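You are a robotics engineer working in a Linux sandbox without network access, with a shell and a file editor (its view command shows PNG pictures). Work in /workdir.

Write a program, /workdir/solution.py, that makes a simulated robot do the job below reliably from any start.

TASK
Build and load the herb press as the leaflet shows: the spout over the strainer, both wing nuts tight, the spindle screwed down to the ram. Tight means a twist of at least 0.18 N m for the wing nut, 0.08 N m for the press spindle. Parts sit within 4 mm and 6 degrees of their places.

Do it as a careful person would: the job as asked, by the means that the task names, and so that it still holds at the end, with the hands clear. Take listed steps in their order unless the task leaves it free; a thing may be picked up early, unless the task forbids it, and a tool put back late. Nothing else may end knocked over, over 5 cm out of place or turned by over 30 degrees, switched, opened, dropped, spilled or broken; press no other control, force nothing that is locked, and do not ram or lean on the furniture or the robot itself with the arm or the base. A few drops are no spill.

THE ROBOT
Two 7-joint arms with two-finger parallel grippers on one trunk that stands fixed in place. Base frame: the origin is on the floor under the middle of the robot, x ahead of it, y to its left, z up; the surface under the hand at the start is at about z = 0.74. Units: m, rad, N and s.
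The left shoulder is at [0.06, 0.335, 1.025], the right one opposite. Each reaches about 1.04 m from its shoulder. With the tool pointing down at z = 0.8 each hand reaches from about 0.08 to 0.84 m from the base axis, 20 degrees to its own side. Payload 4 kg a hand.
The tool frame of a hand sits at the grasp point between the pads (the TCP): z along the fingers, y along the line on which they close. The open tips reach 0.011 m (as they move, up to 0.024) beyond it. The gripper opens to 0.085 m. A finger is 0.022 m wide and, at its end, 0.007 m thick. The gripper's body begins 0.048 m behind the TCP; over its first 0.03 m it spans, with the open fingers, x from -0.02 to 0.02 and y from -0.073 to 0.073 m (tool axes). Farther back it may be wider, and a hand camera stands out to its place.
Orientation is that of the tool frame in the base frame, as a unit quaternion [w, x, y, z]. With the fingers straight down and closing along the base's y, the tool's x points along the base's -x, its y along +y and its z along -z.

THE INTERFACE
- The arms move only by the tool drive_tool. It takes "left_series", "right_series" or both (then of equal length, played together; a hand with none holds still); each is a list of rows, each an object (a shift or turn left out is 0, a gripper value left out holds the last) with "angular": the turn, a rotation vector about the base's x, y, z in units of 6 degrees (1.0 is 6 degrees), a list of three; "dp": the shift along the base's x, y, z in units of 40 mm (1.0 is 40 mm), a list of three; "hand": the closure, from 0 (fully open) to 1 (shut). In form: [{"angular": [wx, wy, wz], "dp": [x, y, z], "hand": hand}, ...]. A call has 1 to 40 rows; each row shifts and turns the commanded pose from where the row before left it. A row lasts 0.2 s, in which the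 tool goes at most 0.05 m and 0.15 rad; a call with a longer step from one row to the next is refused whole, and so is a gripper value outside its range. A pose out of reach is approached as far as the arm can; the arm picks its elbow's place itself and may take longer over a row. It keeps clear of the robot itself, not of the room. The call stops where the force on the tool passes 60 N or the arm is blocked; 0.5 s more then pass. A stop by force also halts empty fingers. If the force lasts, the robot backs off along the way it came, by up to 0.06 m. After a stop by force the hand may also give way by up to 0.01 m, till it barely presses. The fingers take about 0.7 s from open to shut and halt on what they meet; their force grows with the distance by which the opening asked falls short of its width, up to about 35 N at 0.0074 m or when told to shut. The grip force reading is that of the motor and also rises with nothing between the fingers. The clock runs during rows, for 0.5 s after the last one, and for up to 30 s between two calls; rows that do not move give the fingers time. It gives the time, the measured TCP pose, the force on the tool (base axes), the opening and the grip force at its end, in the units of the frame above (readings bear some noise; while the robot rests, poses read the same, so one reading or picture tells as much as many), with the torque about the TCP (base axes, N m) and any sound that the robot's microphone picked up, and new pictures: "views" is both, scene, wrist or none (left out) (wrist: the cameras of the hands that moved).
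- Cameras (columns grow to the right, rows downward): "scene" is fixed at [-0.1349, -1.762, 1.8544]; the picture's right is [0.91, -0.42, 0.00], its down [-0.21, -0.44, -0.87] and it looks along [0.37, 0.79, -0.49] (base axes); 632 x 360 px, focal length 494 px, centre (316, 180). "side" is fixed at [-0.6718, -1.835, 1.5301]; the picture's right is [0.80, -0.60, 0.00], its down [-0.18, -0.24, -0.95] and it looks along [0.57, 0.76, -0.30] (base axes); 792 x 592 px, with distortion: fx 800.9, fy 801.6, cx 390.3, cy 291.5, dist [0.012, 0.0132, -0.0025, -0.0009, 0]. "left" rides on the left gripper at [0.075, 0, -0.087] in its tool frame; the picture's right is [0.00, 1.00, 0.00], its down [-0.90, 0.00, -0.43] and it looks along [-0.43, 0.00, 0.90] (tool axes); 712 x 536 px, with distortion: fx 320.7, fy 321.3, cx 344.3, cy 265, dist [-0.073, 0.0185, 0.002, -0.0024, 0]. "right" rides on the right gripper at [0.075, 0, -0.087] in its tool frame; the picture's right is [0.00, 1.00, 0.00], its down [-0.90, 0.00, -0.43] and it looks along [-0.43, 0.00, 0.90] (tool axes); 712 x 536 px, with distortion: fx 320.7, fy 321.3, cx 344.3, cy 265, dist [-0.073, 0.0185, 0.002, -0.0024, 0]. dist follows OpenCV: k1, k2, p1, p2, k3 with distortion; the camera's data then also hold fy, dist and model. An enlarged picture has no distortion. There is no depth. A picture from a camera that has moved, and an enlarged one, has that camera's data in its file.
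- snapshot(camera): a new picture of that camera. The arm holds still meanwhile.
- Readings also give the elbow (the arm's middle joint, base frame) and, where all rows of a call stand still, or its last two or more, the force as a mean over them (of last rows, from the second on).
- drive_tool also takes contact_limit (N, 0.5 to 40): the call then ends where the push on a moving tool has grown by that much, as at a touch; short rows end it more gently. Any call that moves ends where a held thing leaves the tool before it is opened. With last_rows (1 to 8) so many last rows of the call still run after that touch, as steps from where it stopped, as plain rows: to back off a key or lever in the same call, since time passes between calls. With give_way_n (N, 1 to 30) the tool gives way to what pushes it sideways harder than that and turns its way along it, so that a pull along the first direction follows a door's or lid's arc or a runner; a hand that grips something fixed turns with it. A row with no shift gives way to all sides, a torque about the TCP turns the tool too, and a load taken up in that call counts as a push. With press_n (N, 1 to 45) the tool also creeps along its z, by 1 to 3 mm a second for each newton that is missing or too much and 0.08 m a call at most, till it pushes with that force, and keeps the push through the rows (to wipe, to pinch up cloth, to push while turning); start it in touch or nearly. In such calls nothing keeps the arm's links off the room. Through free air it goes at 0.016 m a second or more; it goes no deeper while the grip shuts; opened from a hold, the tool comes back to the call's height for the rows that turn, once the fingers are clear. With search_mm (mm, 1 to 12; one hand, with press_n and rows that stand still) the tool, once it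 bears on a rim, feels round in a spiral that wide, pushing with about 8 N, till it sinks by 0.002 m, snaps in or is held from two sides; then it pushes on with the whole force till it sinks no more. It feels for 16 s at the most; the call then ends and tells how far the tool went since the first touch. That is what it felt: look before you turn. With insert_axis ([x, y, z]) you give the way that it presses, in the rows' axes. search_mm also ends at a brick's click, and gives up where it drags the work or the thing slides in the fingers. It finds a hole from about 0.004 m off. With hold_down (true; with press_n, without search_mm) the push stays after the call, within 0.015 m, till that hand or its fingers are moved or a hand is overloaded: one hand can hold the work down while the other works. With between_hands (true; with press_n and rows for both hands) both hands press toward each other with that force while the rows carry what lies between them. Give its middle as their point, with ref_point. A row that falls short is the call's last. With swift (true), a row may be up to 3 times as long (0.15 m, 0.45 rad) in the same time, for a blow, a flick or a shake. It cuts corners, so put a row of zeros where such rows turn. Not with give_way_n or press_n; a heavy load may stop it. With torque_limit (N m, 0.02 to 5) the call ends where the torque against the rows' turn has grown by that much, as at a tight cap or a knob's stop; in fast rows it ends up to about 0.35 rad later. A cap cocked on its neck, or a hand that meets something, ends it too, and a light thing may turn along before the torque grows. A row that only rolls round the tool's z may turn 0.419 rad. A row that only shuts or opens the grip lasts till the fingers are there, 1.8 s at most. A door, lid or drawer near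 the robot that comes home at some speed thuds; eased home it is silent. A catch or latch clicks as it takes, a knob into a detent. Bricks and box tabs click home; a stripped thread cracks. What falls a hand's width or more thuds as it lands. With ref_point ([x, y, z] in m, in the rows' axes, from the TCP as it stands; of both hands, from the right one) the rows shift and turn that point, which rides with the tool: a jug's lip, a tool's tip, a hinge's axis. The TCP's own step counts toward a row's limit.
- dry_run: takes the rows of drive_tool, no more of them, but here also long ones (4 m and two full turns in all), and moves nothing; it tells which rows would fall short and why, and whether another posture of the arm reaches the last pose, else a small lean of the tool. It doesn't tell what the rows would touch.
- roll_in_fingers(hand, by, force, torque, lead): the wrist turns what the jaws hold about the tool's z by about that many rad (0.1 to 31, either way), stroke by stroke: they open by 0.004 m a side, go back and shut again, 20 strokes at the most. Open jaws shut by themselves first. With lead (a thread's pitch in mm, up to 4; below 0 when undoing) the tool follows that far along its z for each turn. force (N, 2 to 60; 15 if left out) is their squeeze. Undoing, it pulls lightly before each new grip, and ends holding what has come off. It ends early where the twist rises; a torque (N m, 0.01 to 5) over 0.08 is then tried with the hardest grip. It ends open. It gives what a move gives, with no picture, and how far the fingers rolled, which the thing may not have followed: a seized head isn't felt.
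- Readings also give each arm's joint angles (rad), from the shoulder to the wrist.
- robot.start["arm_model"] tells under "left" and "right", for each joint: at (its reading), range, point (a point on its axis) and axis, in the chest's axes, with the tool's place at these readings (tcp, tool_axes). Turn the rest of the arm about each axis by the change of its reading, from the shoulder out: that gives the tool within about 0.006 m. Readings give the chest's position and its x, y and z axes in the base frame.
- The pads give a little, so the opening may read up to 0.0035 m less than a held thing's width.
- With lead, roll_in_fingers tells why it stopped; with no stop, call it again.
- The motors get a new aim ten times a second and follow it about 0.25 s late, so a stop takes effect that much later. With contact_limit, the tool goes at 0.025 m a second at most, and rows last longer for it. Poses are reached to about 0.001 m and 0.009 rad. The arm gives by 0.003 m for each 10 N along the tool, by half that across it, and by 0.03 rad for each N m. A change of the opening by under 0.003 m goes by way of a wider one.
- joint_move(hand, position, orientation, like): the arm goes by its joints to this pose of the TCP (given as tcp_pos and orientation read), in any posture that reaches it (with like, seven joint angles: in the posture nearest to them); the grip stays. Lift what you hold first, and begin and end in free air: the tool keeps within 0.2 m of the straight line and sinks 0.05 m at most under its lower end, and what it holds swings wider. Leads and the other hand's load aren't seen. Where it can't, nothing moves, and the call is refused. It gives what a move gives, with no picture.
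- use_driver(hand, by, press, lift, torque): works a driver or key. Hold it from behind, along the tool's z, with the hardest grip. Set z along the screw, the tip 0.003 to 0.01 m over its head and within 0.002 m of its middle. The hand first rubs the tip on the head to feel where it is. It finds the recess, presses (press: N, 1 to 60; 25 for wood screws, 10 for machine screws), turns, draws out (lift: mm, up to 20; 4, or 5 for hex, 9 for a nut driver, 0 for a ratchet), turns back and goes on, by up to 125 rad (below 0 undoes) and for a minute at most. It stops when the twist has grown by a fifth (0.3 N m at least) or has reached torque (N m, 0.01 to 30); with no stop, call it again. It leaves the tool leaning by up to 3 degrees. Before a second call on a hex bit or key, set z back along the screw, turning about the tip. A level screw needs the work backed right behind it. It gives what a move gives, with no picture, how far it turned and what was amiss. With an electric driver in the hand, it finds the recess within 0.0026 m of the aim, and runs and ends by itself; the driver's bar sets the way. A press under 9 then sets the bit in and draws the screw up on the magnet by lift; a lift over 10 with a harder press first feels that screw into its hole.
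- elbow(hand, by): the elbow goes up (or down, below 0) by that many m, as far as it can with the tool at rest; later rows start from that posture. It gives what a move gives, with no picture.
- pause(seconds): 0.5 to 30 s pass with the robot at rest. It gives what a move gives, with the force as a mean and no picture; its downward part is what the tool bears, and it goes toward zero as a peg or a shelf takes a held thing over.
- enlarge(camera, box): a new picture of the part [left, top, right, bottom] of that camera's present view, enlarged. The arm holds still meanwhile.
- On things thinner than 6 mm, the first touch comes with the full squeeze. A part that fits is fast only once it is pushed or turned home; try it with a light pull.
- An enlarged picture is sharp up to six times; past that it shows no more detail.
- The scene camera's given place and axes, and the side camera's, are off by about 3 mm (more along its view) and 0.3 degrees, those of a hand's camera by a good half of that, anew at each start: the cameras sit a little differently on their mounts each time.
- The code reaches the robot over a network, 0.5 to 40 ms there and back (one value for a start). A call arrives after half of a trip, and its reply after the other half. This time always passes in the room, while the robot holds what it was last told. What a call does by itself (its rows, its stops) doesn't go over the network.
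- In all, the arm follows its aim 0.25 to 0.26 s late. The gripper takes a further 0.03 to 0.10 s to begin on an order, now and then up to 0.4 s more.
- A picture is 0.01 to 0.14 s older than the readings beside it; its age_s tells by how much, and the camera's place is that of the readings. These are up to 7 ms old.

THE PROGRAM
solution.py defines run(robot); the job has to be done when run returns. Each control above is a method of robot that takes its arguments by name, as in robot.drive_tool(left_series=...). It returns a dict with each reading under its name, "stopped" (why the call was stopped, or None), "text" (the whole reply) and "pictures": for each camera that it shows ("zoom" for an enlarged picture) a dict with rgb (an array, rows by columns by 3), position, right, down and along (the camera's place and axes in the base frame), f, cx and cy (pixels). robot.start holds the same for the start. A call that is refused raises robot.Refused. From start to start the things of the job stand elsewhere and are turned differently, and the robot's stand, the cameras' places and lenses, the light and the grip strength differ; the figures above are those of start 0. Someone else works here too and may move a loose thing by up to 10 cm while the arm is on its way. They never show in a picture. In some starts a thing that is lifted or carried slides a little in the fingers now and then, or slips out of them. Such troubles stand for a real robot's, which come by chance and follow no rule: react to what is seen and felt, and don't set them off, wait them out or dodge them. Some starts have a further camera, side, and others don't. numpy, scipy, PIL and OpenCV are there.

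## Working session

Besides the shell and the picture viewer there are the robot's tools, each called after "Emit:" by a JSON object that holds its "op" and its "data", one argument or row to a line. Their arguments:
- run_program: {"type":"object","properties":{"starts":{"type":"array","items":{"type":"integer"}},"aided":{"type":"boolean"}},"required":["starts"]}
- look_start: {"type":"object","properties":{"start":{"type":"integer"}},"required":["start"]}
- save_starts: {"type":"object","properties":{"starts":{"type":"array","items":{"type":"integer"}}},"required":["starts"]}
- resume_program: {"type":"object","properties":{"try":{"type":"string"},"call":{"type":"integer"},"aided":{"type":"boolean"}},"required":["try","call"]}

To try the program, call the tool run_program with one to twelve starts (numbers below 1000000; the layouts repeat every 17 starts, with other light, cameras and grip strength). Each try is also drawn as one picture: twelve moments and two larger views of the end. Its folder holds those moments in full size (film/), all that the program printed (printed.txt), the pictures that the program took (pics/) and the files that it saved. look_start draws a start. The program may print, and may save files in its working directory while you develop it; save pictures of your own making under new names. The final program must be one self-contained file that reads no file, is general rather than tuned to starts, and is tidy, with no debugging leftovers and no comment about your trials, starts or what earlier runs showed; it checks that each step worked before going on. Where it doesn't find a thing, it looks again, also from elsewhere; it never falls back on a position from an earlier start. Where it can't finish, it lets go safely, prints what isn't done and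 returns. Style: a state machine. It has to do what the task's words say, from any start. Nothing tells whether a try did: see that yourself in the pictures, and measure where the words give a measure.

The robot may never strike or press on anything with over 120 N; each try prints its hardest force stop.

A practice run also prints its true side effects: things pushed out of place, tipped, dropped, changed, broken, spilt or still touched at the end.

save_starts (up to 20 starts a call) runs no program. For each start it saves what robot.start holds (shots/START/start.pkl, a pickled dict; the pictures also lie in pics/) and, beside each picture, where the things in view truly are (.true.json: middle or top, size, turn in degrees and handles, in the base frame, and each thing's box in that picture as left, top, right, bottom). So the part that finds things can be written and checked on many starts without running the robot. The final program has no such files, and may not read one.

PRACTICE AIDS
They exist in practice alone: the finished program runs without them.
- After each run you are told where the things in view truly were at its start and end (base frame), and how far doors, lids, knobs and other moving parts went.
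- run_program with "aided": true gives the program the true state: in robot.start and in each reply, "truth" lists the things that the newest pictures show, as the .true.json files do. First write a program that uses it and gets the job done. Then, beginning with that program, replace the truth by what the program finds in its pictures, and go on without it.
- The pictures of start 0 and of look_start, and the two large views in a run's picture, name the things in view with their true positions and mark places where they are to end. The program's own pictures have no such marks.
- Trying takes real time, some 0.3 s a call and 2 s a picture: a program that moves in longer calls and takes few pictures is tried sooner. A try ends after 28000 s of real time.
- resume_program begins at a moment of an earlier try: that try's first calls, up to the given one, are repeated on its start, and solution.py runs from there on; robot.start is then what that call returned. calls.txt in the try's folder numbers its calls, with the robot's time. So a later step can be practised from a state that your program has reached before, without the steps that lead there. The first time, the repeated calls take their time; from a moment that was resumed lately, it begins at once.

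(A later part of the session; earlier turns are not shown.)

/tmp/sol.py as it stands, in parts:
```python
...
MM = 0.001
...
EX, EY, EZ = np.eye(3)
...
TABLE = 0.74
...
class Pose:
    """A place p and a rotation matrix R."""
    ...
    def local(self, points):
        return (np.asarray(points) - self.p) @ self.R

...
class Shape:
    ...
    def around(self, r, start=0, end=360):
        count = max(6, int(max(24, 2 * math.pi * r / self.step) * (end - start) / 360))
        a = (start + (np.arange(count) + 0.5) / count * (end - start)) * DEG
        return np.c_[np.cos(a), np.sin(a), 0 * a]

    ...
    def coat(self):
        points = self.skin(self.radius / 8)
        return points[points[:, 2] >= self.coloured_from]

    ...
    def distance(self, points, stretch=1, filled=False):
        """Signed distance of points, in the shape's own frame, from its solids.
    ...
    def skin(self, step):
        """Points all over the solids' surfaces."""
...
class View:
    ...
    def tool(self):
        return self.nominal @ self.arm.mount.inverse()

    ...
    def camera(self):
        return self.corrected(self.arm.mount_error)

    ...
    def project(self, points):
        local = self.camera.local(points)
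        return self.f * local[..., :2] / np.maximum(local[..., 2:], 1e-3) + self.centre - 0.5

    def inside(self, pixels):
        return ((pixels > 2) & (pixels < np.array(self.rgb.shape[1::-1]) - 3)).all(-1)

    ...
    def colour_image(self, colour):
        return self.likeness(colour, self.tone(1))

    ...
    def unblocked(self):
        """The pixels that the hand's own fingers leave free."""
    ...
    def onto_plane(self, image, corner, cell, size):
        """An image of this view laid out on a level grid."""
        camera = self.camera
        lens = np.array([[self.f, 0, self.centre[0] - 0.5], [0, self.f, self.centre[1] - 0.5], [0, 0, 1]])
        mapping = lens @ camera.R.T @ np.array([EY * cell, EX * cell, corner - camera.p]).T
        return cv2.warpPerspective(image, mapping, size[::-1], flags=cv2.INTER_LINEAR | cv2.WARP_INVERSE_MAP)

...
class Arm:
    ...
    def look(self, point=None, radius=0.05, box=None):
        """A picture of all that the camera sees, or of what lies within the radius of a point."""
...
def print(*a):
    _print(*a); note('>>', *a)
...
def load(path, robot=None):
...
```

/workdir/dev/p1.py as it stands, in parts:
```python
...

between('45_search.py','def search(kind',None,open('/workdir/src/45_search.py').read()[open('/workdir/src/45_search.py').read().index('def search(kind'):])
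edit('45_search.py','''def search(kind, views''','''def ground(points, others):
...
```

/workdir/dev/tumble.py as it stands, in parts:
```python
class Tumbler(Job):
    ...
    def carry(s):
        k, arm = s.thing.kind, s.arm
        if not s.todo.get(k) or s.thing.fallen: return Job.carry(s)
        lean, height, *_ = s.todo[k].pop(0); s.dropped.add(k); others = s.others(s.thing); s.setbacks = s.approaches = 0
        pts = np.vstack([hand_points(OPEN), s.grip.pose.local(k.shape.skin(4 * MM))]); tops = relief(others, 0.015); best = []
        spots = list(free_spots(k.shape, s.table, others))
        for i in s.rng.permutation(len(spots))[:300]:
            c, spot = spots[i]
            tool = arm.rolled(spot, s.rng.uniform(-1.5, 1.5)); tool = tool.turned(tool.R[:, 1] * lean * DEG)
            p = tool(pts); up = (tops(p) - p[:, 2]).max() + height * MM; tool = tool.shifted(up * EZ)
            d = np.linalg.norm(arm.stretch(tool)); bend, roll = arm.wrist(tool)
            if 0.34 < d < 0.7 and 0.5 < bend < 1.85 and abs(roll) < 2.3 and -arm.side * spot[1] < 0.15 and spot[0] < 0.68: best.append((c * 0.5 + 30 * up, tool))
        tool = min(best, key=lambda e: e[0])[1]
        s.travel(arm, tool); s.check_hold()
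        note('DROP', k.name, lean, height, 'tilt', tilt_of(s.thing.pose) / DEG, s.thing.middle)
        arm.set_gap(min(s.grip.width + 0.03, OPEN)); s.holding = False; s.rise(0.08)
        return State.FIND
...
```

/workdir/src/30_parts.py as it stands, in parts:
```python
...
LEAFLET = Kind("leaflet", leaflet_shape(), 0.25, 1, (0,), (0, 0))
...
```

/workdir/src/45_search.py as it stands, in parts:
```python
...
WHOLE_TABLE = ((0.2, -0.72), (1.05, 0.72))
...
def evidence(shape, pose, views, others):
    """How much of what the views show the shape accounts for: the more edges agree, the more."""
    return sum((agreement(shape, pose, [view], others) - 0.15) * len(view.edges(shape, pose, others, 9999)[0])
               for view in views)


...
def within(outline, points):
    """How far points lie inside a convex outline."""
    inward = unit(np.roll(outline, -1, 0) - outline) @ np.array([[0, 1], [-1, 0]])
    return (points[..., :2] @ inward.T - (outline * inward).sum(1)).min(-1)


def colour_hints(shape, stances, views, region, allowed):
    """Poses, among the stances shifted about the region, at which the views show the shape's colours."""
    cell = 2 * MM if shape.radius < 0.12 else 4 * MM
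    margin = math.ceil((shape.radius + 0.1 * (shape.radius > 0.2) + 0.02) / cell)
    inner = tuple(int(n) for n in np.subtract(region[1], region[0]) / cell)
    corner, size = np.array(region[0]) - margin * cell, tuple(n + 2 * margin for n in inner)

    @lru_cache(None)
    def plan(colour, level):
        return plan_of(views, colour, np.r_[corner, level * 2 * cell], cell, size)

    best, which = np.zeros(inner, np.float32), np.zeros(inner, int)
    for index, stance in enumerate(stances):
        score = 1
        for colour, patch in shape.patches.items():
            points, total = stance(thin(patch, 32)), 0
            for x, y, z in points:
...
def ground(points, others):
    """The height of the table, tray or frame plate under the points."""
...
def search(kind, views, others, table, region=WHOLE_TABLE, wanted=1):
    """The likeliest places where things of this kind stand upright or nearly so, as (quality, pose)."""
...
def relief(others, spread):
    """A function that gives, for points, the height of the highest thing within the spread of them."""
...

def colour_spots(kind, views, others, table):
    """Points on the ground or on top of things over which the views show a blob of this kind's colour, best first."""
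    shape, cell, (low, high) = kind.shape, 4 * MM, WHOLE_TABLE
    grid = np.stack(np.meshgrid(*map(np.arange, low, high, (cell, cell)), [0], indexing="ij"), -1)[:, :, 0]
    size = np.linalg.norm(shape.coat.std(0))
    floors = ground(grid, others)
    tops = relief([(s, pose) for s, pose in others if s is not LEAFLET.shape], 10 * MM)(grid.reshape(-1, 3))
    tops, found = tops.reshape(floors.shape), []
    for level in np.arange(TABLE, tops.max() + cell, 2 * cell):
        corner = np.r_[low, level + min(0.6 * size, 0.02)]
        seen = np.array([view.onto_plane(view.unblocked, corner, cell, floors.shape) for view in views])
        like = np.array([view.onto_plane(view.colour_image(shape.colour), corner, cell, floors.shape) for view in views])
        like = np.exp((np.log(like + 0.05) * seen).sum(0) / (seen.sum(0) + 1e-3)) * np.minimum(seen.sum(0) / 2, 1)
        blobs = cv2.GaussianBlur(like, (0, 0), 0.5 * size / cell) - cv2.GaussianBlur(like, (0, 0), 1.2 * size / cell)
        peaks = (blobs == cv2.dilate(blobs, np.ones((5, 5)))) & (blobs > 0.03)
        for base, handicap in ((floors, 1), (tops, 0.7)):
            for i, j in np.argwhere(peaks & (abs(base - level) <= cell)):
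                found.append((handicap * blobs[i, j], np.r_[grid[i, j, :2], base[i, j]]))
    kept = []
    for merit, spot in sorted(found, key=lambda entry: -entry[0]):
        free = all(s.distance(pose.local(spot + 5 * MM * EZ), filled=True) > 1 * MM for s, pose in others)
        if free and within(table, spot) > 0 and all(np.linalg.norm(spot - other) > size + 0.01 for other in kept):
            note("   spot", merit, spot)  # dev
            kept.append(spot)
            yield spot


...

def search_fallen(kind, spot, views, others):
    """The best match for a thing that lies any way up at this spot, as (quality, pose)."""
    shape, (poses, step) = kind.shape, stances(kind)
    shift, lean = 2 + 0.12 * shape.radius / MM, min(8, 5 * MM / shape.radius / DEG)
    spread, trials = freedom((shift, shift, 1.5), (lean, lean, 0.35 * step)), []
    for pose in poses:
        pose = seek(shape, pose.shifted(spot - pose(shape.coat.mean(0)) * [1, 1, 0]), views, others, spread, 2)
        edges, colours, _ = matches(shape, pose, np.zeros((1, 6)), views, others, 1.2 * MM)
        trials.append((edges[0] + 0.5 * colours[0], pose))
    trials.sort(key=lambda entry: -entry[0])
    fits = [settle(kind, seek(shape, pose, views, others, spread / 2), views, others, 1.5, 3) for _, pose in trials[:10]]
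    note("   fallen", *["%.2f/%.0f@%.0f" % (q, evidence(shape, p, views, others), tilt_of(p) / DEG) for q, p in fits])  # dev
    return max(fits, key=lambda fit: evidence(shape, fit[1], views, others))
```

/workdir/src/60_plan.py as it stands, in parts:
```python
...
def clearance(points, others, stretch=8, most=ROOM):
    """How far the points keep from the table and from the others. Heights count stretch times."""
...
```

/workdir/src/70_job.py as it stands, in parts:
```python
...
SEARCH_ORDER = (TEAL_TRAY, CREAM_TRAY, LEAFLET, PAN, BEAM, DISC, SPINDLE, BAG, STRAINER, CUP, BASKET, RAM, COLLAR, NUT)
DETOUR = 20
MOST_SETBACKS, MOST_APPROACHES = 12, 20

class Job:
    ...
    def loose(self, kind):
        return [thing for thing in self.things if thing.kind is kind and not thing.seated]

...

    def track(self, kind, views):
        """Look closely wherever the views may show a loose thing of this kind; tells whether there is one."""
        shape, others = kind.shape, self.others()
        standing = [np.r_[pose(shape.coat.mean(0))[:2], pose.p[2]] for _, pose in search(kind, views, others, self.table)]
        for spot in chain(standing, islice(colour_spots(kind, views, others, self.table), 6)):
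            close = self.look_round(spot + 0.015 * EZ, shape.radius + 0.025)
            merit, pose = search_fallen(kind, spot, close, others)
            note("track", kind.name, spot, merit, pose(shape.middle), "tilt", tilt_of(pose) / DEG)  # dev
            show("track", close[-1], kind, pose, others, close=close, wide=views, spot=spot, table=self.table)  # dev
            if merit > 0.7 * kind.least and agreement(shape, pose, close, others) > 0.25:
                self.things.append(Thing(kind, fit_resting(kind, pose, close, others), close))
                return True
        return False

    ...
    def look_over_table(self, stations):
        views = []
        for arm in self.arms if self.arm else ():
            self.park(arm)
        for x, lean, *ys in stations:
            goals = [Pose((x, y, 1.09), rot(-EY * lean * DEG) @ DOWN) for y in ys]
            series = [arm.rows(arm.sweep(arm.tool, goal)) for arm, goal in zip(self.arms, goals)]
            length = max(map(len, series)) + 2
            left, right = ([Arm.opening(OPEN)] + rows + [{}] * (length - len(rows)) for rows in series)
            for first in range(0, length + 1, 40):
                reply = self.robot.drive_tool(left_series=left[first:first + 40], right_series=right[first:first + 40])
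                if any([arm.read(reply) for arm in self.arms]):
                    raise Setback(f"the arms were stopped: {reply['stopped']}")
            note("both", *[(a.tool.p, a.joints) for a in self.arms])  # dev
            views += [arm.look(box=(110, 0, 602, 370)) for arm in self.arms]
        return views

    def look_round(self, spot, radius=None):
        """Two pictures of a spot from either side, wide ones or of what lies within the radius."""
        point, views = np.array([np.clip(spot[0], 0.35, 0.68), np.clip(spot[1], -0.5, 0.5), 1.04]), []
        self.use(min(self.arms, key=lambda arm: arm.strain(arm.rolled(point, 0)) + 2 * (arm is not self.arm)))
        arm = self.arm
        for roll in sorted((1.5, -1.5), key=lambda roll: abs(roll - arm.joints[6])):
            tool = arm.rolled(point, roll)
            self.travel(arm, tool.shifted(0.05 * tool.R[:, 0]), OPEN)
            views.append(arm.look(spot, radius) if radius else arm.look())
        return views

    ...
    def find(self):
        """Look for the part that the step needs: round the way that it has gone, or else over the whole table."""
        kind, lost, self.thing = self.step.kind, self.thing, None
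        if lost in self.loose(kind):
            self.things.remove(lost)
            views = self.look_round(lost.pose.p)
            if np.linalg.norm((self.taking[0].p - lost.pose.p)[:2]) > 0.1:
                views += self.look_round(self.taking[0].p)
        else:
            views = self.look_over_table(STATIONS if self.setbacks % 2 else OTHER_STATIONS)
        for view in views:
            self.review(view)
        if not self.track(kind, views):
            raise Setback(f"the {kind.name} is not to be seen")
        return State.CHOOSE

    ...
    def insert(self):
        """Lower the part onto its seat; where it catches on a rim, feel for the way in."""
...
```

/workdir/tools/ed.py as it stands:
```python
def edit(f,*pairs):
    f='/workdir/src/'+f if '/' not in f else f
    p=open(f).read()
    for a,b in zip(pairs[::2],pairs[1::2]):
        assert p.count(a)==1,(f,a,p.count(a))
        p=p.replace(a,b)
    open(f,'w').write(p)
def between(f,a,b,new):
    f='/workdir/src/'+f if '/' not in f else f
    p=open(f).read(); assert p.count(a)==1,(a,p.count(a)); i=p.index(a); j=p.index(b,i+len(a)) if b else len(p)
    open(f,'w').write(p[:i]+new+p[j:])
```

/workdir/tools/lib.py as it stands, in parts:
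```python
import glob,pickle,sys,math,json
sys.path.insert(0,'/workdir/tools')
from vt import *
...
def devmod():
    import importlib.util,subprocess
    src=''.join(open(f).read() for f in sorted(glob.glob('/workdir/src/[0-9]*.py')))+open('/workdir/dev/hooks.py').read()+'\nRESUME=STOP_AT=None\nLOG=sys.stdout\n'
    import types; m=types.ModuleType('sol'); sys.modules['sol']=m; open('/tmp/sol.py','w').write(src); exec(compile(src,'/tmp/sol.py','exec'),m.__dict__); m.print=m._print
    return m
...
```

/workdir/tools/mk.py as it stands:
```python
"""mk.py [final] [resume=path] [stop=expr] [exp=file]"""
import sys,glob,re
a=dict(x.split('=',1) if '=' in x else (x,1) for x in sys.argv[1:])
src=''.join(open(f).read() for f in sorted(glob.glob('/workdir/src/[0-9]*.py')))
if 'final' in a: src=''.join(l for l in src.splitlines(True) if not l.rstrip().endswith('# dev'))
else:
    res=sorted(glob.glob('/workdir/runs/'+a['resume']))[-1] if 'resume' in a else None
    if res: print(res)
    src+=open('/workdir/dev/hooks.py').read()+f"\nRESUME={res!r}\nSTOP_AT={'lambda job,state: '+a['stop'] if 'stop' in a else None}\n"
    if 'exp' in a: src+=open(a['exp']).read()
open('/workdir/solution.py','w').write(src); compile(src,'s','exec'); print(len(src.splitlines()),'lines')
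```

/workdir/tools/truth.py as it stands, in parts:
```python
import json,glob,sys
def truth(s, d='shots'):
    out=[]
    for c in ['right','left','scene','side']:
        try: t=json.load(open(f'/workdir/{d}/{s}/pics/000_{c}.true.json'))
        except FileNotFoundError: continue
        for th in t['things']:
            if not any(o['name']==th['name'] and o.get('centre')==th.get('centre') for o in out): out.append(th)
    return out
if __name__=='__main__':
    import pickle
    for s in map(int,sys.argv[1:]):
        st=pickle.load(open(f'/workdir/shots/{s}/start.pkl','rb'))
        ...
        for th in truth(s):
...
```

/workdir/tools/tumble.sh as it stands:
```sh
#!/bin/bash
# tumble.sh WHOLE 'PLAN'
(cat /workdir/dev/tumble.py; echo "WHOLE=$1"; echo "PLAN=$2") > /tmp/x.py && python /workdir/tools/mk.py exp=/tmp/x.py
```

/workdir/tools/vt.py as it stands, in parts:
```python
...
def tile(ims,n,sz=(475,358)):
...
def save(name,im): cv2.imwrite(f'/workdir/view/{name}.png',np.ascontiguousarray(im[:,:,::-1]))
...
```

Emit:
{"op": "run_program", "data": {
  "starts": [2],
  "aided": true
}}

```text
start 2: the program ran to its end; ended at 697 s after 189 calls; force stops 0; side effects: none; picture: runs/027_start2/film.png
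truly, at the start (base frame, m): press frame middle [0.566, 0.053, 0.833], turned 143.0 degrees; oil cup middle [0.349, -0.002, 0.755], turned 174.0 degrees; brass strainer middle [0.36, 0.161, 0.749], turned -47.0 degrees; drip pan middle [0.489, 0.303, 0.757], turned -53.0 degrees; drain disc middle [0.414, 0.531, 0.745], turned -105.0 degrees; herb bag middle [0.388, 0.435, 0.757], turned -17.0 degrees; stave basket middle [0.366, -0.085, 0.767], turned 147.0 degrees; press ram middle [0.582, -0.203, 0.766], turned -121.0 degrees; press beam middle [0.459, -0.432, 0.75], turned -176.0 degrees; brass collar middle [0.37, 0.055, 0.744], turned -12.0 degrees; brass collar middle [0.689, -0.123, 0.744], turned -124.0 degrees; wing nut middle [0.423, -0.239, 0.755], turned 159.0 degrees; wing nut middle [0.31, -0.259, 0.75], turned 85.0 degrees; press spindle middle [0.47, -0.324, 0.784], turned 88.0 degrees; teal parts tray middle [0.493, 0.346, 0.746], turned -88.0 degrees; cream parts tray middle [0.495, -0.265, 0.76], turned -90.0 degrees
truly, at the end (base frame, m): press frame middle [0.566, 0.053, 0.833], turned 143.0 degrees; oil cup middle [0.696, 0.164, 0.755], turned 27.0 degrees; brass strainer middle [0.36, 0.161, 0.749], turned -47.0 degrees; drip pan middle [0.489, 0.303, 0.757], turned -53.0 degrees; drain disc middle [0.414, 0.531, 0.745], turned -105.0 degrees; herb bag middle [0.388, 0.435, 0.757], turned -17.0 degrees; stave basket middle [0.409, -0.052, 0.767], turned -166.0 degrees; press ram middle [0.546, -0.164, 0.77], turned 21.0 degrees; press beam middle [0.459, -0.432, 0.75], turned -176.0 degrees; brass collar middle [0.37, 0.055, 0.744], turned -12.0 degrees; brass collar middle [0.689, -0.123, 0.744], turned -124.0 degrees; wing nut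 middle [0.574, -0.297, 0.755], turned -75.0 degrees; wing nut middle [0.31, -0.259, 0.75], turned 85.0 degrees; press spindle middle [0.508, -0.233, 0.762], turned -45.0 degrees; teal parts tray middle [0.493, 0.346, 0.746], turned -88.0 degrees; green face cloth middle [0.684, -0.475, 0.769]
righted oil cup real 236
righted stave basket real 394
righted ram real 458
righted wing nut real 559
righted spindle real 743
The press is built and loaded.
```

```bash
cd /workdir && cat > tools/tl.sh <<'EOF'
#!/bin/bash
# condensed tumble log
grep -E "^(DROP|track|>>|plan|      true|lowered|load|carry|sight)" /workdir/runs/$1/log.txt | awk '/^DROP/{on=1} /righted|GAVE|in place/{print; on=0} on{ if ($1=="true") {if (last=="track"||last=="load") print} else {last=$1; if ($1!="sight") print}}' | cut -c1-130
EOF
chmod +x tools/tl.sh; tools/tl.sh '027*'
```

```text
DROP oil cup 58 2 tilt 82.1 [0.6738 0.1677 0.7674]
track oil cup [0.6760 0.1760 0.7400] 0.336 [0.6725 0.1755 0.7627] tilt 90.1
      true [0.45 -0.49 0.26] yaw -177 tilt 90 foot 0.738 
plan left cost 14 grip 9.25 0.046 direct True open 0.06 yaw 92.9 lean 40.7
plan left cost 14.1 grip 9.25 0.046 direct True open 0.06 yaw -87.1 lean 41
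carry False [0.6960 0.1640 0.7400] tool yaw 105
load 0.431 [0.33 -0.02 -0.03] [-0.01 0.05 -0.01]
      true [-0.60 0.72 -0.01] yaw 27 tilt 1 foot 0.759 
lowered [0.44 -0.07 0.39]
>> righted oil cup real 236
DROP stave basket 58 2 tilt 81.6 [0.3876 -0.0781 0.8036]
track stave basket [0.3760 -0.0920 0.7400] 0.228 [0.3875 -0.0786 0.7692] tilt 89.4
      true [-0.55 -0.37 0.78] yaw 128 tilt 90 foot 0.733 
plan left cost 10.8 grip 8.2 0.0585 direct True open 0.0725 yaw 38.1 lean 29.5
plan left cost 10.7 grip 8.2 0.0585 direct True open 0.0725 yaw 38.2 lean 29.1
carry False [0.4047 -0.0539 0.7440] tool yaw 30
load 0.431 [0.7348 -0.0106 0.7826] [-0.04 0.73 0.06]
      true [-1.06 -0.55 0.07] yaw -167 tilt 10 foot 0.756 
lowered [-0.42 -0.68 0.12]
track stave basket [0.4088 -0.0509 0.7423] 0.279 [0.4091 -0.0513 0.7671] tilt 0.206
      true [-0.15 -0.67 -0.10] yaw -166 tilt 0 foot 0.74 
>> righted stave basket real 394
DROP ram 70 2 tilt 94.1 [0.5594 -0.1849 0.8069]
track ram [0.5471 -0.1634 0.7503] 0.381 [0.5467 -0.1636 0.7703] tilt 10.8
      true [-0.66 -0.41 -0.29] yaw 21 tilt 11 foot 0.743 
>> righted ram real 458
DROP wing nut 75 2 tilt 98.4 [0.5828 -0.3230 0.7778]
track wing nut [0.5739 -0.2968 0.7451] 0.38 [0.5742 -0.2963 0.7551] tilt 0.474
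      true [-0.23 -0.65 -0.05] yaw -75 tilt 0 foot 0.745 
>> righted wing nut real 559
DROP spindle 30 20 tilt 30.2 [0.5017 -0.2158 0.8006]
track spindle [0.5320 -0.2960 0.7450] 0.37 [0.5204 -0.3045 0.7844] tilt 180
      true [-0.45 -0.54 -0.37] yaw 144 tilt 180 foot 0.745 
plan right cost 65 grip 36 0.0132 direct False open 0.0272 yaw -35.7 lean 59.7
plan right cost 64.9 grip 36 0.0132 direct False open 0.0272 yaw -35.5 lean 59.6
carry False [0.5126 -0.2642 0.7507] tool yaw -75
load 0.37 [0.04 -0.00 -0.17] [0.14 -0.43 -0.09]
      true [-0.72 -0.35 0.37] yaw -75 tilt 60 foot 0.748 
lowered [0.41 -0.11 -0.98]
track spindle [0.5080 -0.2000 0.7450] 0.262 [0.5085 -0.2329 0.7616] tilt 72.3
      true [-0.47 -0.07 0.41] yaw -45 tilt 73 foot 0.721 
>> righted spindle real 743
```

```bash
cd /workdir && tools/tumble.sh False '{NUT:[(95,2,24)],RAM:[(90,2,24)],STRAINER:[(105,2,24)],PAN:[(105,2,24)],DISC:[(105,2,24)],CUP:[(110,2,24)]}'
```

```text
2210 lines
```

Emit:
{"op": "run_program", "data": {
  "starts": [6],
  "aided": true
}}

```text
start 6: the program crashed; ended at 457 s after 131 calls; force stops 0; side effects: press ram on the floor; press pan is still touched; picture: runs/028_start6/film.png
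truly, at the start (base frame, m): press frame middle [0.613, -0.053, 0.833], turned 83.0 degrees; oil cup middle [0.453, 0.002, 0.755], turned -173.0 degrees; brass strainer middle [0.607, 0.12, 0.749], turned -77.0 degrees; drip pan middle [0.563, 0.345, 0.757], turned -106.0 degrees; drain disc middle [0.506, 0.227, 0.75], turned 3.0 degrees; herb bag middle [0.604, 0.228, 0.757], turned -15.0 degrees; stave basket middle [0.647, -0.28, 0.772], turned 104.0 degrees; press ram middle [0.545, -0.261, 0.766], turned -141.0 degrees; press beam middle [0.577, -0.397, 0.767], turned 160.0 degrees; brass collar middle [0.546, -0.359, 0.749], turned 82.0 degrees; brass collar middle [0.667, -0.398, 0.749], turned -49.0 degrees; wing nut middle [0.553, -0.523, 0.75], turned -172.0 degrees; wing nut middle [0.464, -0.28, 0.755], turned -100.0 degrees; press spindle middle [0.403, -0.096, 0.779], turned -68.0 degrees; cream parts tray middle [0.545, -0.315, 0.76], turned -90.0 degrees; teal parts tray middle [0.544, 0.302, 0.746], turned -89.0 degrees
truly, at the end (base frame, m): press frame middle [0.613, -0.053, 0.833], turned 83.0 degrees; oil cup middle [0.453, 0.002, 0.755], turned -173.0 degrees; brass strainer middle [0.573, 0.057, 0.761], turned 90.0 degrees; drip pan middle [0.562, 0.342, 0.758], turned -104.0 degrees; drain disc middle [0.506, 0.227, 0.75], turned 3.0 degrees; herb bag middle [0.604, 0.228, 0.757], turned -15.0 degrees; stave basket middle [0.647, -0.28, 0.772], turned 104.0 degrees; press ram middle [0.197, 0.699, 0.021], turned 65.0 degrees; press beam middle [0.577, -0.397, 0.767], turned 160.0 degrees; brass collar middle [0.546, -0.359, 0.749], turned 82.0 degrees; brass collar middle [0.667, -0.398, 0.749], turned -49.0 degrees; wing nut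 middle [0.475, 0.13, 0.75], turned 134.0 degrees; wing nut middle [0.464, -0.28, 0.755], turned -100.0 degrees; press spindle middle [0.403, -0.096, 0.779], turned -68.0 degrees; teal parts tray middle [0.544, 0.302, 0.746], turned -89.0 degrees; cream muslin middle [0.73, 0.504, 0.757]
righted wing nut real 254
choose: there is no way to take hold of the ram
choose: there is no way to take hold of the ram
GAVE UP ram
righted strainer real 451
Traceback (most recent call last):
  File "solution.py", line 2207, in run
    try: job.run()
         ~~~~~~~^^
  File "solution.py", line 1541, in run
    state = getattr(self, state.name.lower())()
  File "solution.py", line 2199, in carry
    tool = min(best, key=lambda e: e[0])[1]
           ~~~^^^^^^^^^^^^^^^^^^^^^^^^^^
ValueError: min() iterable argument is empty
```

```bash
cd /workdir && tools/tl.sh '028*'
```

```text
DROP wing nut 95 2 tilt 119 [0.4687 0.1386 0.9810]
track wing nut [0.7880 -0.1560 0.7400] 0.113 [0.7921 -0.1460 0.7553] tilt 77.6
track wing nut [0.4560 -0.0120 0.7400] 0.188 [0.4652 -0.0051 0.7602] tilt 106
track wing nut [0.4640 -0.2800 0.7450] 0.35 [0.4638 -0.2800 0.7556] tilt 0.62
      true [0.20 0.03 -0.57] yaw -100 tilt 0 foot 0.745 
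>> righted wing nut real 254
DROP ram 90 2 tilt 114 [0.4629 0.1261 0.9668]
track ram [0.4560 0.0080 0.7400] 0.246 [0.4551 -0.0018 0.7485] tilt 158
>> choose: there is no way to take hold of the ram
track ram [0.4600 0.0040 0.7400] 0.261 [0.4594 0.0058 0.7452] tilt 150
>> choose: there is no way to take hold of the ram
>> GAVE UP ram
DROP strainer 105 2 tilt 129 [0.6032 0.0949 0.9229]
track strainer [0.5727 0.0570 0.7517] 0.455 [0.5728 0.0564 0.7611] tilt 0.29
      true [0.15 0.59 -0.06] yaw 90 tilt 0 foot 0.752 
>> righted strainer real 451
```

```bash
cd /workdir && cat > /tmp/e5.py <<'EOF'
import sys; sys.path.insert(0,'/workdir/tools')
from ed import *
edit('45_search.py','''def search_fallen(''','''def rests(shape, pose, others):
    """Whether a shape at this pose lies on something and takes up no other thing's room."""
    for other, place in others:
        apart = np.linalg.norm(place(other.middle) - pose(shape.middle))
        if apart < shape.radius + other.radius and other.colour and (
                apart < 0.4 * min(shape.radius, other.radius) or
                shape.distance(pose.local(place(other.skin(3 * MM)))).min() < -3 * MM):
            return False
    return abs(clearance(pose(shape.skin(3 * MM)), others, 1)) < 4 * MM


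def search_fallen(''',
'''    return max(fits, key=lambda fit: evidence(shape, fit[1], views, others))
''','''    fits = [(merit, pose) for merit, pose in fits if rests(shape, pose, others)]
    return max(fits, key=lambda fit: evidence(shape, fit[1], views, others), default=(0, Pose(spot)))
''',
'''        free = all(s.distance(pose.local(spot + 5 * MM * EZ), filled=True) > 1 * MM for s, pose in others)
        if free and within''','''        free = clearance(spot + 5 * MM * EZ + 0.3 * size * shape.around(1), others, 1) > 0
        free &= all(np.linalg.norm((spot - pose(s.middle))[:2]) > 0.45 * s.radius or spot[2] > pose(s.middle)[2]
                    for s, pose in others if s.colour)
        if free and within''')
edit('/workdir/dev/tumble.py',"best.append((c * 0.5 + 30 * up, tool))","best.append((c * 0.1 + 100 * up, tool))","[:300]:","[:400].tolist() * 3:", "and 0.5 < bend < 1.85 and","and 0.5 < bend < 1.95 and","rng.uniform(-1.5, 1.5)","rng.uniform(-2.2, 2.2)")
EOF
python /tmp/e5.py; cat > dev/t34.py <<'EOF'
"""t34.py GLOB: rank of the true place among the hints"""
import sys; sys.path.insert(0,'/workdir/tools')
from lib import *
S=devmod(); MM=1e-3; from sol import *
S.note=lambda *a:None
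for g in sys.argv[1:]:
  seen=set()
  for f in sorted(glob.glob('runs/'+g+'.pkl')):
    d=S.load(f); k=d['kind']; others=[(a.shape,p) for a,p in d['others']]
    key=tuple(d['wide'][0].nominal.p.round(5))
    if key in seen: continue
    seen.add(key)
    st=[p(k.shape.middle) for q,p in search(k,d['wide'],others,d['table'])]
    sp=list(islice(colour_spots(k,d['wide'],others,d['table']),6))
    print(f[5:-4],len(d['wide']),'standing',*[(p[:2]*100).round() for p in st],'spots',*[(p*100-[0,0,74]).round() for p in sp])
EOF
python dev/t34.py '02[678]*/v*track*' | sed 's/\.//g; s/  */ /g'
```

```text
026_start3/v050_track_cup 4 standing [79 0] spots [67 38 0] [105 -22 0] [ 62 -48 0] [71 43 0] [ 59 -66 2] [80 38 0]
026_start3/v078_track_cup 4 standing [ 47 -22] spots [ 89 -54 0] [ 58 -68 2] [ 41 -35 0] [ 45 -33 0] [ 62 -36 1] [ 63 -47 0]
026_start3/v101_track_nut 4 standing spots [60 -6 1] [102 -54 0] [ 79 -32 0] [97 -8 0] [88 -9 0] [100 -0 0]
026_start3/v124_track_nut 8 standing [ 40 -46] spots [ 40 -46 0] [88 -9 0] [ 83 -33 0] [ 63 -39 5] [ 86 -17 0] [ 81 -40 0]
026_start3/v253_track_ram 4 standing [80 2] spots [79 2 0] [ 95 -63 0] [ 86 -16 0] [105 -22 0] [98 49 0] [105 -52 0]
026_start3/v276_track_basket 4 standing [ 74 -32] spots [ 75 -31 0] [44 1 0] [ 79 -58 0] [86 2 0] [ 76 -10 0] [73 0 0]
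026_start3/v299_track_spindle 4 standing spots [53 14 2] [50 33 0] [ 40 -66 0] [ 41 -61 0] [105 -58 0] [49 2 0]
026_start3/v338_track_spindle 8 standing spots [49 2 0] [51 14 2] [ 97 -67 0] [58 30 3] [102 -67 0] [103 12 0]
026_start3/v378_track_spindle 8 standing spots [50 2 0] [52 13 1] [68 26 3] [90 28 0] [90 24 0] [58 29 3]
027_start2/v050_track_cup 4 standing spots [68 18 0] [ 61 -30 0] [ 57 -19 5] [105 -44 0] [ 40 -19 1] [34 64 0]
027_start2/v082_track_basket 2 standing spots [38 -9 0] [ 55 -10 0] [ 33 -13 0] [ 66 -37 0] [ 57 -40 0] [ 49 -11 0]
027_start2/v104_track_basket 2 standing [41 -5] spots [42 -4 0] [ 33 -13 0] [ 67 -36 0] [ 55 -10 0] [64 -7 0] [ 57 -40 0]
027_start2/v123_track_ram 2 standing [ 55 -16] spots [ 56 -16 0] [69 15 3] [40 27 0] [88 9 0] [86 16 0] [84 8 0]
027_start2/v145_track_nut 4 standing [ 57 -30] spots [52 26 3] [ 58 -29 0] [100 -14 0] [75 -8 0] [98 -5 0] [99 29 0]
027_start2/v167_track_spindle 4 standing spots [ 53 -30 0] [67 50 0] [65 47 0] [54 25 0] [52 12 1] [62 52 0]
027_start2/v188_track_spindle 2 standing spots [ 51 -20 0] [75 35 0] [78 40 0] [36 58 0] [ 92 -49 0] [ 92 -40 0]
028_start6/v052_track_nut 4 standing spots [79 -2 0] [ 94 -33 0] [ 54 -24 1] [ 79 -41 0] [ 78 -29 0] [60 31 3]
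028_start6/v083_track_ram 4 standing spots [79 -2 0] [ 79 -30 0] [ 79 -17 0] [79 -9 0] [58 60 0] [ 78 -39 0]
028_start6/v101_track_ram 8 standing spots [ 95 -38 0] [ 89 -34 0] [ 96 -33 0] [79 -9 0] [ 79 -41 0] [101 -14 0]
028_start6/v121_track_strainer 2 standing [57 6] spots [101 -7 0] [60 22 3] [56 7 0] [59 7 1] [101 2 0] [ 75 -27 0]
```

```bash
cd /workdir && cat > dev/t35.py <<'EOF'
import sys; sys.path.insert(0,'/workdir/tools')
from lib import *
S=devmod(); MM=1e-3; from sol import *
ims=[]
for f,p in (('028*/v052_track_nut',(.475,.13,.75)),('026*/v101_track_nut',(.798,-.318,.748))):
    d=S.load(glob.glob('runs/'+f+'.pkl')[0]); row=[];row2=[]
    for v in d['wide']:
        c=v.project(np.array(p)).astype(int)
        if not v.inside(c): row.append(np.zeros((300,300,3),np.uint8)); row2.append(row[-1]); continue
        crop=lambda im:cv2.resize(cv2.getRectSubPix(im,(100,100),(float(c[0]),float(c[1]))),(300,300),interpolation=cv2.INTER_CUBIC)
        row.append(crop(v.rgb)); row2.append(crop((np.dstack([v.colour_image('steel'),v.colour_image('grey'),v.colour_image('not wood')])*255).astype(np.uint8)))
    ims+=row+row2
save('a',tile(ims,4,(260,260)))
EOF
python dev/t35.py
```

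```text
(no output)
```

View /workdir/view/a.png

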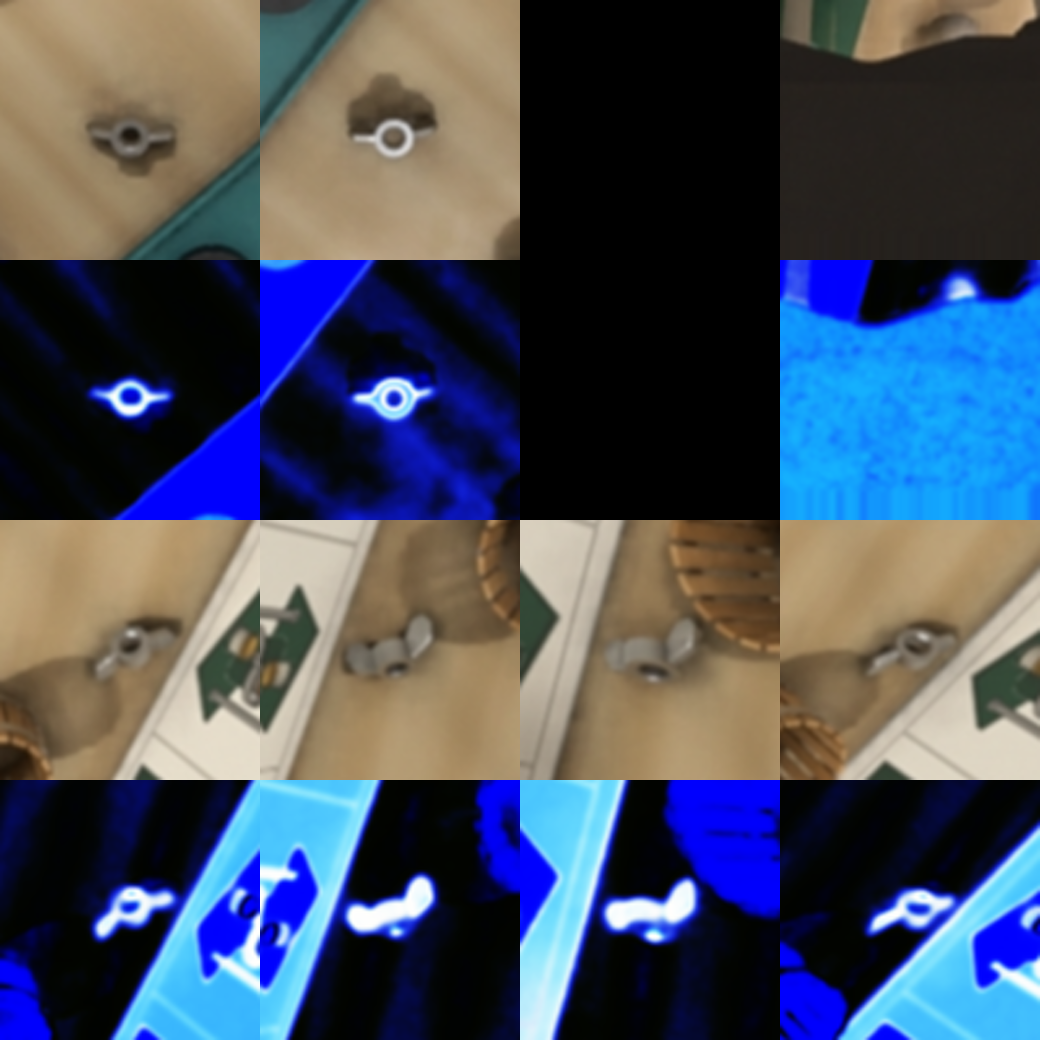

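```bash
cd /workdir && cat > /tmp/e6.py <<'EOF'
import sys; sys.path.insert(0,'/workdir/tools')
from ed import *
between('45_search.py','def colour_spots(','@lru_cache(None)\ndef stances','''def colour_spots(kind, views, others, table, near):
    """Points on the ground or on top of things over which the views show a blob of this kind's colour.

    The plainest blobs, and those closest to one of the near points, come first.
    """
    shape, cell, (low, high) = kind.shape, 4 * MM, WHOLE_TABLE
    grid = np.stack(np.meshgrid(*map(np.arange, low, high, (cell, cell)), [0], indexing="ij"), -1)[:, :, 0]
    size, images, found, kept = np.linalg.norm(shape.coat.std(0)), [], [], []
    for view in views:
        like, sigma = view.colour_image(shape.colour), size * view.f / (view.camera.p[2] - TABLE)
        blobs = cv2.GaussianBlur(like, (0, 0), 0.45 * sigma) - cv2.GaussianBlur(like, (0, 0), 1.1 * sigma)
        images.append(cv2.merge([np.sqrt(np.maximum(blobs, 0)) * view.unblocked, view.unblocked]))
    floors = ground(grid, others)
    tops = relief(others, 10 * MM)(grid.reshape(-1, 3)).reshape(floors.shape)
    for level in np.arange(TABLE, TABLE + 0.2, 2 * cell):
        corner = np.r_[low, level + min(0.6 * size, 0.02)]
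        total = sum(view.onto_plane(image, corner, cell, floors.shape) for view, image in zip(views, images))
        blobs = (total[..., 0] / np.maximum(total[..., 1], 1.7)) ** 2
        peaks = (blobs == cv2.dilate(blobs, np.ones((5, 5)))) & (blobs > 0.015)
        for base, handicap in ((floors, 1), (tops, 0.6)):
            for i, j in np.argwhere(peaks & (abs(base - level) <= cell)):
                far = min((np.linalg.norm((grid[i, j] - point)[:2]) for point in near), default=0)
                found.append((handicap * blobs[i, j] / (1 + (far / 0.15) ** 2), np.r_[grid[i, j, :2], base[i, j]]))
    for _, spot in sorted(found, key=lambda entry: -entry[0]):
        on_other = any(np.linalg.norm((spot - pose.p)[:2]) < 0.5 * s.radius and spot[2] < pose(s.middle)[2]
                       if s.colour else s is LEAFLET.shape and pose.local(spot)[1] > -0.005 for s, pose in others)
        known = any(np.linalg.norm(spot - other) < size + 0.01 for other in kept)
        if not on_other and not known and within(table, spot) > 0:
            kept.append(spot)
            yield spot


''')
edit('70_job.py','def track(self, kind, views):','def track(self, kind, views, near):',
'colour_spots(kind, views, others, self.table), 6)','colour_spots(kind, views, others, self.table, near), 6)',
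'spot=spot, table=self.table','spot=spot, table=self.table, near=near',
'''        kind, lost, self.thing = self.step.kind, self.thing, None
        if lost in self.loose(kind):
            self.things.remove(lost)
            views = self.look_round(lost.pose.p)
            if np.linalg.norm((self.taking[0].p - lost.pose.p)[:2]) > 0.1:
                views += self.look_round(self.taking[0].p)
''','''        kind, lost, self.thing, way = self.step.kind, self.thing, None, []
        if lost in self.loose(kind):
            self.things.remove(lost)
            way = np.linspace(lost.pose.p, self.taking[0].p, 5)
            views = self.look_round(way[0])
            if np.linalg.norm((way[-1] - way[0])[:2]) > 0.1:
                views += self.look_round(way[-1])
''','if not self.track(kind, views):','if not self.track(kind, views, way):',
'else arm.look())','else arm.look(box=WIDE))',
'arm.look(box=(110, 0, 602, 370))','arm.look(box=MIDDLE)',
'DETOUR = 20\n','# Parts of a hand camera\'s picture that leave out the gripper\'s body.\nMIDDLE, WIDE = (110, 0, 602, 370), (57, 0, 655, 450)\nDETOUR = 20\n')
edit('/workdir/dev/t34.py',"d['table']),6))","d['table'],d.get('near',[v.tool.p for v in d['wide']] if len(d['wide'])<8 else [])),6))","    st=[","    for v in d['wide']:\n        if v.f<330: v.unblocked[450:]=0\n    st=[")
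EOF
python /tmp/e6.py; python dev/t34.py '02[678]*/v*track*' | sed 's/\.//g; s/  */ /g'; python - <<'EOF'
import cv2,glob,sys
sys.path.insert(0,'/workdir/tools')
from lib import *
S=devmod()
d=S.load(glob.glob('runs/028*/v052_track_nut.pkl')[0]); v=d['wide'][3]
im=v.rgb.copy(); im[v.unblocked<.5]//=2; im[v.unblocked<.5,0]+=80; cv2.rectangle(im,(57,0),(655,450),(255,255,0),1); save('a',im)
EOF
```

```text
026_start3/v050_track_cup 4 standing [79 0] spots [80 0 0] [67 39 0] [58 -5 1] [60 28 3] [58 -5 19] [ 62 -36 0]
026_start3/v078_track_cup 4 standing [ 47 -22] spots [ 48 -23 0] [ 46 -33 0] [ 40 -33 0] [ 53 -32 0] [58 -5 1] [58 -6 19]
026_start3/v101_track_nut 4 standing spots [ 79 -32 0] [ 64 -20 1] [60 -7 1] [ 48 -54 0] [ 62 -45 0] [ 48 -20 0]
026_start3/v124_track_nut 8 standing [ 40 -46] spots [ 40 -46 0] [60 28 0] [ 48 -21 3] [ 48 -50 0] [58 -4 1] [60 26 3]
026_start3/v253_track_ram 4 standing [80 2] spots [79 2 0] [ 62 -45 0] [59 -5 19] [67 23 3] [60 24 0] [ 62 -44 4]
026_start3/v276_track_basket 4 standing [ 74 -32] spots [ 75 -31 0] [ 76 -10 0] [73 0 0] [ 68 -49 0] [ 51 -22 0] [48 -9 0]
026_start3/v299_track_spindle 4 standing spots [53 13 2] [48 2 0] [66 30 0] [60 30 0] [46 4 0] [59 -4 1]
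026_start3/v338_track_spindle 8 standing spots [49 2 0] [51 14 2] [68 28 0] [58 30 0] [ 65 -65 0] [65 31 3]
026_start3/v378_track_spindle 8 standing spots [50 2 0] [51 15 2] [68 27 0] [58 30 0] [64 31 0] [84 23 0]
027_start2/v050_track_cup 4 standing spots [68 18 0] [50 8 19] [ 38 -20 0] [ 44 -19 0] [62 -1 19] [52 27 3]
027_start2/v082_track_basket 2 standing spots [38 -9 0] [ 32 -16 0] [ 56 -10 0] [ 50 -12 0] [ 61 -12 0] [37 13 0]
027_start2/v104_track_basket 2 standing [41 -5] spots [42 -4 0] [ 34 -12 0] [56 -9 0] [ 50 -11 0] [66 -6 0] [ 62 -10 0]
027_start2/v123_track_ram 2 standing [ 55 -16] spots [ 56 -16 0] [ 59 -28 0] [61 -2 19] [61 -2 1] [70 18 0] [ 59 -27 4]
027_start2/v145_track_nut 4 standing [ 57 -30] spots [ 58 -29 0] [ 60 -28 0] [ 59 -28 4] [ 54 -17 5] [ 44 -33 0] [ 54 -36 0]
027_start2/v167_track_spindle 4 standing spots [ 53 -30 0] [53 4 1] [52 10 1] [61 -2 1] [53 0 6] [54 -4 0]
027_start2/v188_track_spindle 2 standing spots [ 51 -20 0] [ 57 -30 2] [56 2 1] [ 40 -50 0] [58 -2 1] [ 59 -28 4]
028_start6/v052_track_nut 4 standing [47 13] spots [46 -2 0] [48 13 0] [46 -0 3] [44 2 3] [ 54 -28 0] [58 30 3]
028_start6/v083_track_ram 4 standing spots [47 13 0] [ 64 -32 4] [58 4 19] [ 50 -20 0] [55 30 3] [ 63 -33 0]
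028_start6/v101_track_ram 8 standing spots [ 50 -40 0] [48 13 0] [ 46 -28 2] [ 64 -33 0] [63 55 0] [74 46 0]
028_start6/v121_track_strainer 2 standing [57 6] spots [60 22 3] [56 7 0] [59 7 0] [68 12 0] [68 7 0] [72 6 0]
```

View /workdir/view/a.png

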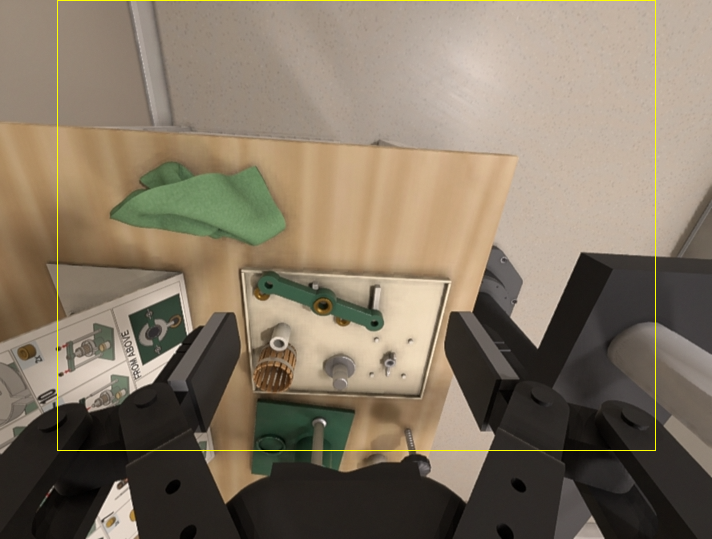

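```bash
cd /workdir && python - <<'EOF'
import sys; sys.path.insert(0,'/workdir/tools')
from ed import *
edit('/workdir/dev/tumble.py',"        tool = min(best, key=lambda e: e[0])[1]\n","        if not best: s.todo[k].insert(0, (lean - 8, height)); return s.carry()\n        tool = min(best, key=lambda e: e[0])[1]\n")
EOF
tools/tumble.sh False '{PAN:[(105,2,24)],NUT:[(95,2,24)],RAM:[(90,2,24)],STRAINER:[(105,2,24)],DISC:[(105,2,24)],CUP:[(110,2,24)]}'
```

```text
2231 lines
```

Emit:
{"op": "run_program", "data": {
  "starts": [2],
  "aided": true
}}

```text
start 2: the program ran to its end; ended at 795 s after 231 calls; force stops 0; side effects: none; picture: runs/029_start2/film.png
truly, at the start (base frame, m): press frame middle [0.566, 0.053, 0.833], turned 143.0 degrees; oil cup middle [0.349, -0.002, 0.755], turned 174.0 degrees; brass strainer middle [0.36, 0.161, 0.749], turned -47.0 degrees; drip pan middle [0.489, 0.303, 0.757], turned -53.0 degrees; drain disc middle [0.414, 0.531, 0.745], turned -105.0 degrees; herb bag middle [0.388, 0.435, 0.757], turned -17.0 degrees; stave basket middle [0.366, -0.085, 0.767], turned 147.0 degrees; press ram middle [0.582, -0.203, 0.766], turned -121.0 degrees; press beam middle [0.459, -0.432, 0.75], turned -176.0 degrees; brass collar middle [0.37, 0.055, 0.744], turned -12.0 degrees; brass collar middle [0.689, -0.123, 0.744], turned -124.0 degrees; wing nut middle [0.423, -0.239, 0.755], turned 159.0 degrees; wing nut middle [0.31, -0.259, 0.75], turned 85.0 degrees; press spindle middle [0.47, -0.324, 0.784], turned 88.0 degrees; teal parts tray middle [0.493, 0.346, 0.746], turned -88.0 degrees; cream parts tray middle [0.495, -0.265, 0.76], turned -90.0 degrees
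truly, at the end (base frame, m): press frame middle [0.566, 0.053, 0.833], turned 143.0 degrees; oil cup middle [0.605, 0.1, 0.772], turned 169.0 degrees; brass strainer middle [0.726, 0.122, 0.749], turned 95.0 degrees; drip pan middle [0.567, 0.262, 0.758], turned -31.0 degrees; drain disc middle [0.592, 0.41, 0.75], turned 87.0 degrees; herb bag middle [0.388, 0.435, 0.757], turned -17.0 degrees; stave basket middle [0.366, -0.085, 0.767], turned 147.0 degrees; press ram middle [0.516, -0.233, 0.766], turned 23.0 degrees; press beam middle [0.459, -0.432, 0.75], turned -176.0 degrees; brass collar middle [0.37, 0.055, 0.744], turned -12.0 degrees; brass collar middle [0.689, -0.123, 0.744], turned -124.0 degrees; wing nut middle [0.484, -0.086, 0.75], turned 150.0 degrees; wing nut middle [0.31, -0.259, 0.75], turned 85.0 degrees; press spindle middle [0.47, -0.324, 0.784], turned 88.0 degrees; teal parts tray middle [0.493, 0.346, 0.746], turned -88.0 degrees; green face cloth middle [0.678, -0.474, 0.769]
righted drip pan real 160
righted wing nut real 409
righted ram real 590
righted strainer real 651
righted drain disc real 705
righted oil cup real 762
The press is built and loaded.
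```

```bash
cd /workdir && tools/tl.sh '029*'
```

```text
DROP drip pan 57 2 tilt 80.8 [0.5704 0.3191 0.8098]
track drip pan [0.5695 0.2673 0.7452] 0.488 [0.5668 0.2627 0.7572] tilt 0.658
      true [0.2311 -0.7123 0.7820] yaw -31 tilt 1 foot 0.745 
>> righted drip pan real 160
DROP wing nut 95 2 tilt 119 [0.6343 -0.0818 0.8503]
track wing nut [0.6402 -0.0969 0.7502] 0 [0.6402 -0.0969 0.7601] tilt 0
      true [-0.17 -1.12 -10.14] yaw 108 tilt 180 foot 0.74 
track wing nut [0.6440 -0.0960 0.7400] 0.261 [0.6405 -0.0971 0.7505] tilt 179
      true [-0.45 -0.91 -0.50] yaw 108 tilt 180 foot 0.74 
plan right cost 72.3 grip 46 0.019 direct False open 0.033 yaw 109 lean 49.7
plan right cost 72.4 grip 46 0.019 direct False open 0.033 yaw 109 lean 50.5
carry False [0.4761 -0.0807 0.7575] tool yaw -30
load 0.469 [-1.26 0.03 1.01] [-0.92 0.15 0.46]
      true [-0.48 -0.32 2.46] yaw 152 tilt 69 foot 0.757 
lowered [-0.84 -0.22 -2.37]
track wing nut [0.4848 -0.0860 0.7417] 0.425 [0.4847 -0.0859 0.7510] tilt 0.667
      true [-0.73 -0.06 -0.96] yaw 150 tilt 0 foot 0.74 
>> righted wing nut real 409
DROP ram 90 2 tilt 114 [0.5648 -0.1838 0.8450]
track ram [0.3298 0.0147 0.7424] 0 [0.3298 0.0147 0.7631] tilt 0
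track ram [0.5840 -0.2160 0.7450] 0.231 [0.5772 -0.2052 0.7624] tilt 113
      true [-0.24 0.17 1.57] yaw 28 tilt 112 foot 0.729 
plan right cost 20.4 grip 12.2 0.0237 direct True open 0.0377 yaw -64.3 lean 53.1
plan right cost 20.2 grip 12.2 0.0237 direct True open 0.0377 yaw -64.3 lean 52.9
plan right cost 46.3 grip 20.2 0.0237 direct False open 0.0377 yaw 115 lean 17.5
plan right cost 18.4 grip 10.2 0.0237 direct True open 0.0377 yaw -64.5 lean 52
carry False [0.5146 -0.2295 0.7485] tool yaw -60
load 0.251 [3.23 -0.09 -0.72] [0.03 4.60 -0.01]
      true [0.27 -0.54 1.51] yaw 23 tilt 8 foot 0.765 
lowered [0.07 -1.29 -3.90]
track ram [0.5168 -0.2326 0.7461] 0.431 [0.5169 -0.2329 0.7663] tilt 0.684
      true [-0.92 -0.15 -0.31] yaw 23 tilt 0 foot 0.745 
>> righted ram real 590
DROP strainer 105 2 tilt 129 [0.6451 0.1549 0.9161]
track strainer [0.7258 0.1227 0.7395] 0.423 [0.7260 0.1228 0.7491] tilt 0.293
      true [-0.01 -0.84 -0.13] yaw 95 tilt 0 foot 0.74 
>> righted strainer real 651
DROP drain disc 105 2 tilt 129 [0.5788 0.3745 0.9159]
track drain disc [0.5918 0.4101 0.7446] 0.524 [0.5919 0.4100 0.7498] tilt 1.22
      true [0.07 0.02 0.24] yaw 87 tilt 180 foot 0.745 
>> righted drain disc real 705
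DROP oil cup 110 2 tilt 134 [0.6315 0.1583 0.9455]
track oil cup [0.6029 0.1008 0.7550] 0.563 [0.6049 0.1001 0.7719] tilt 14.8
      true [0.07 -0.08 0.09] yaw 169 tilt 16 foot 0.749 
>> righted oil cup real 762
```

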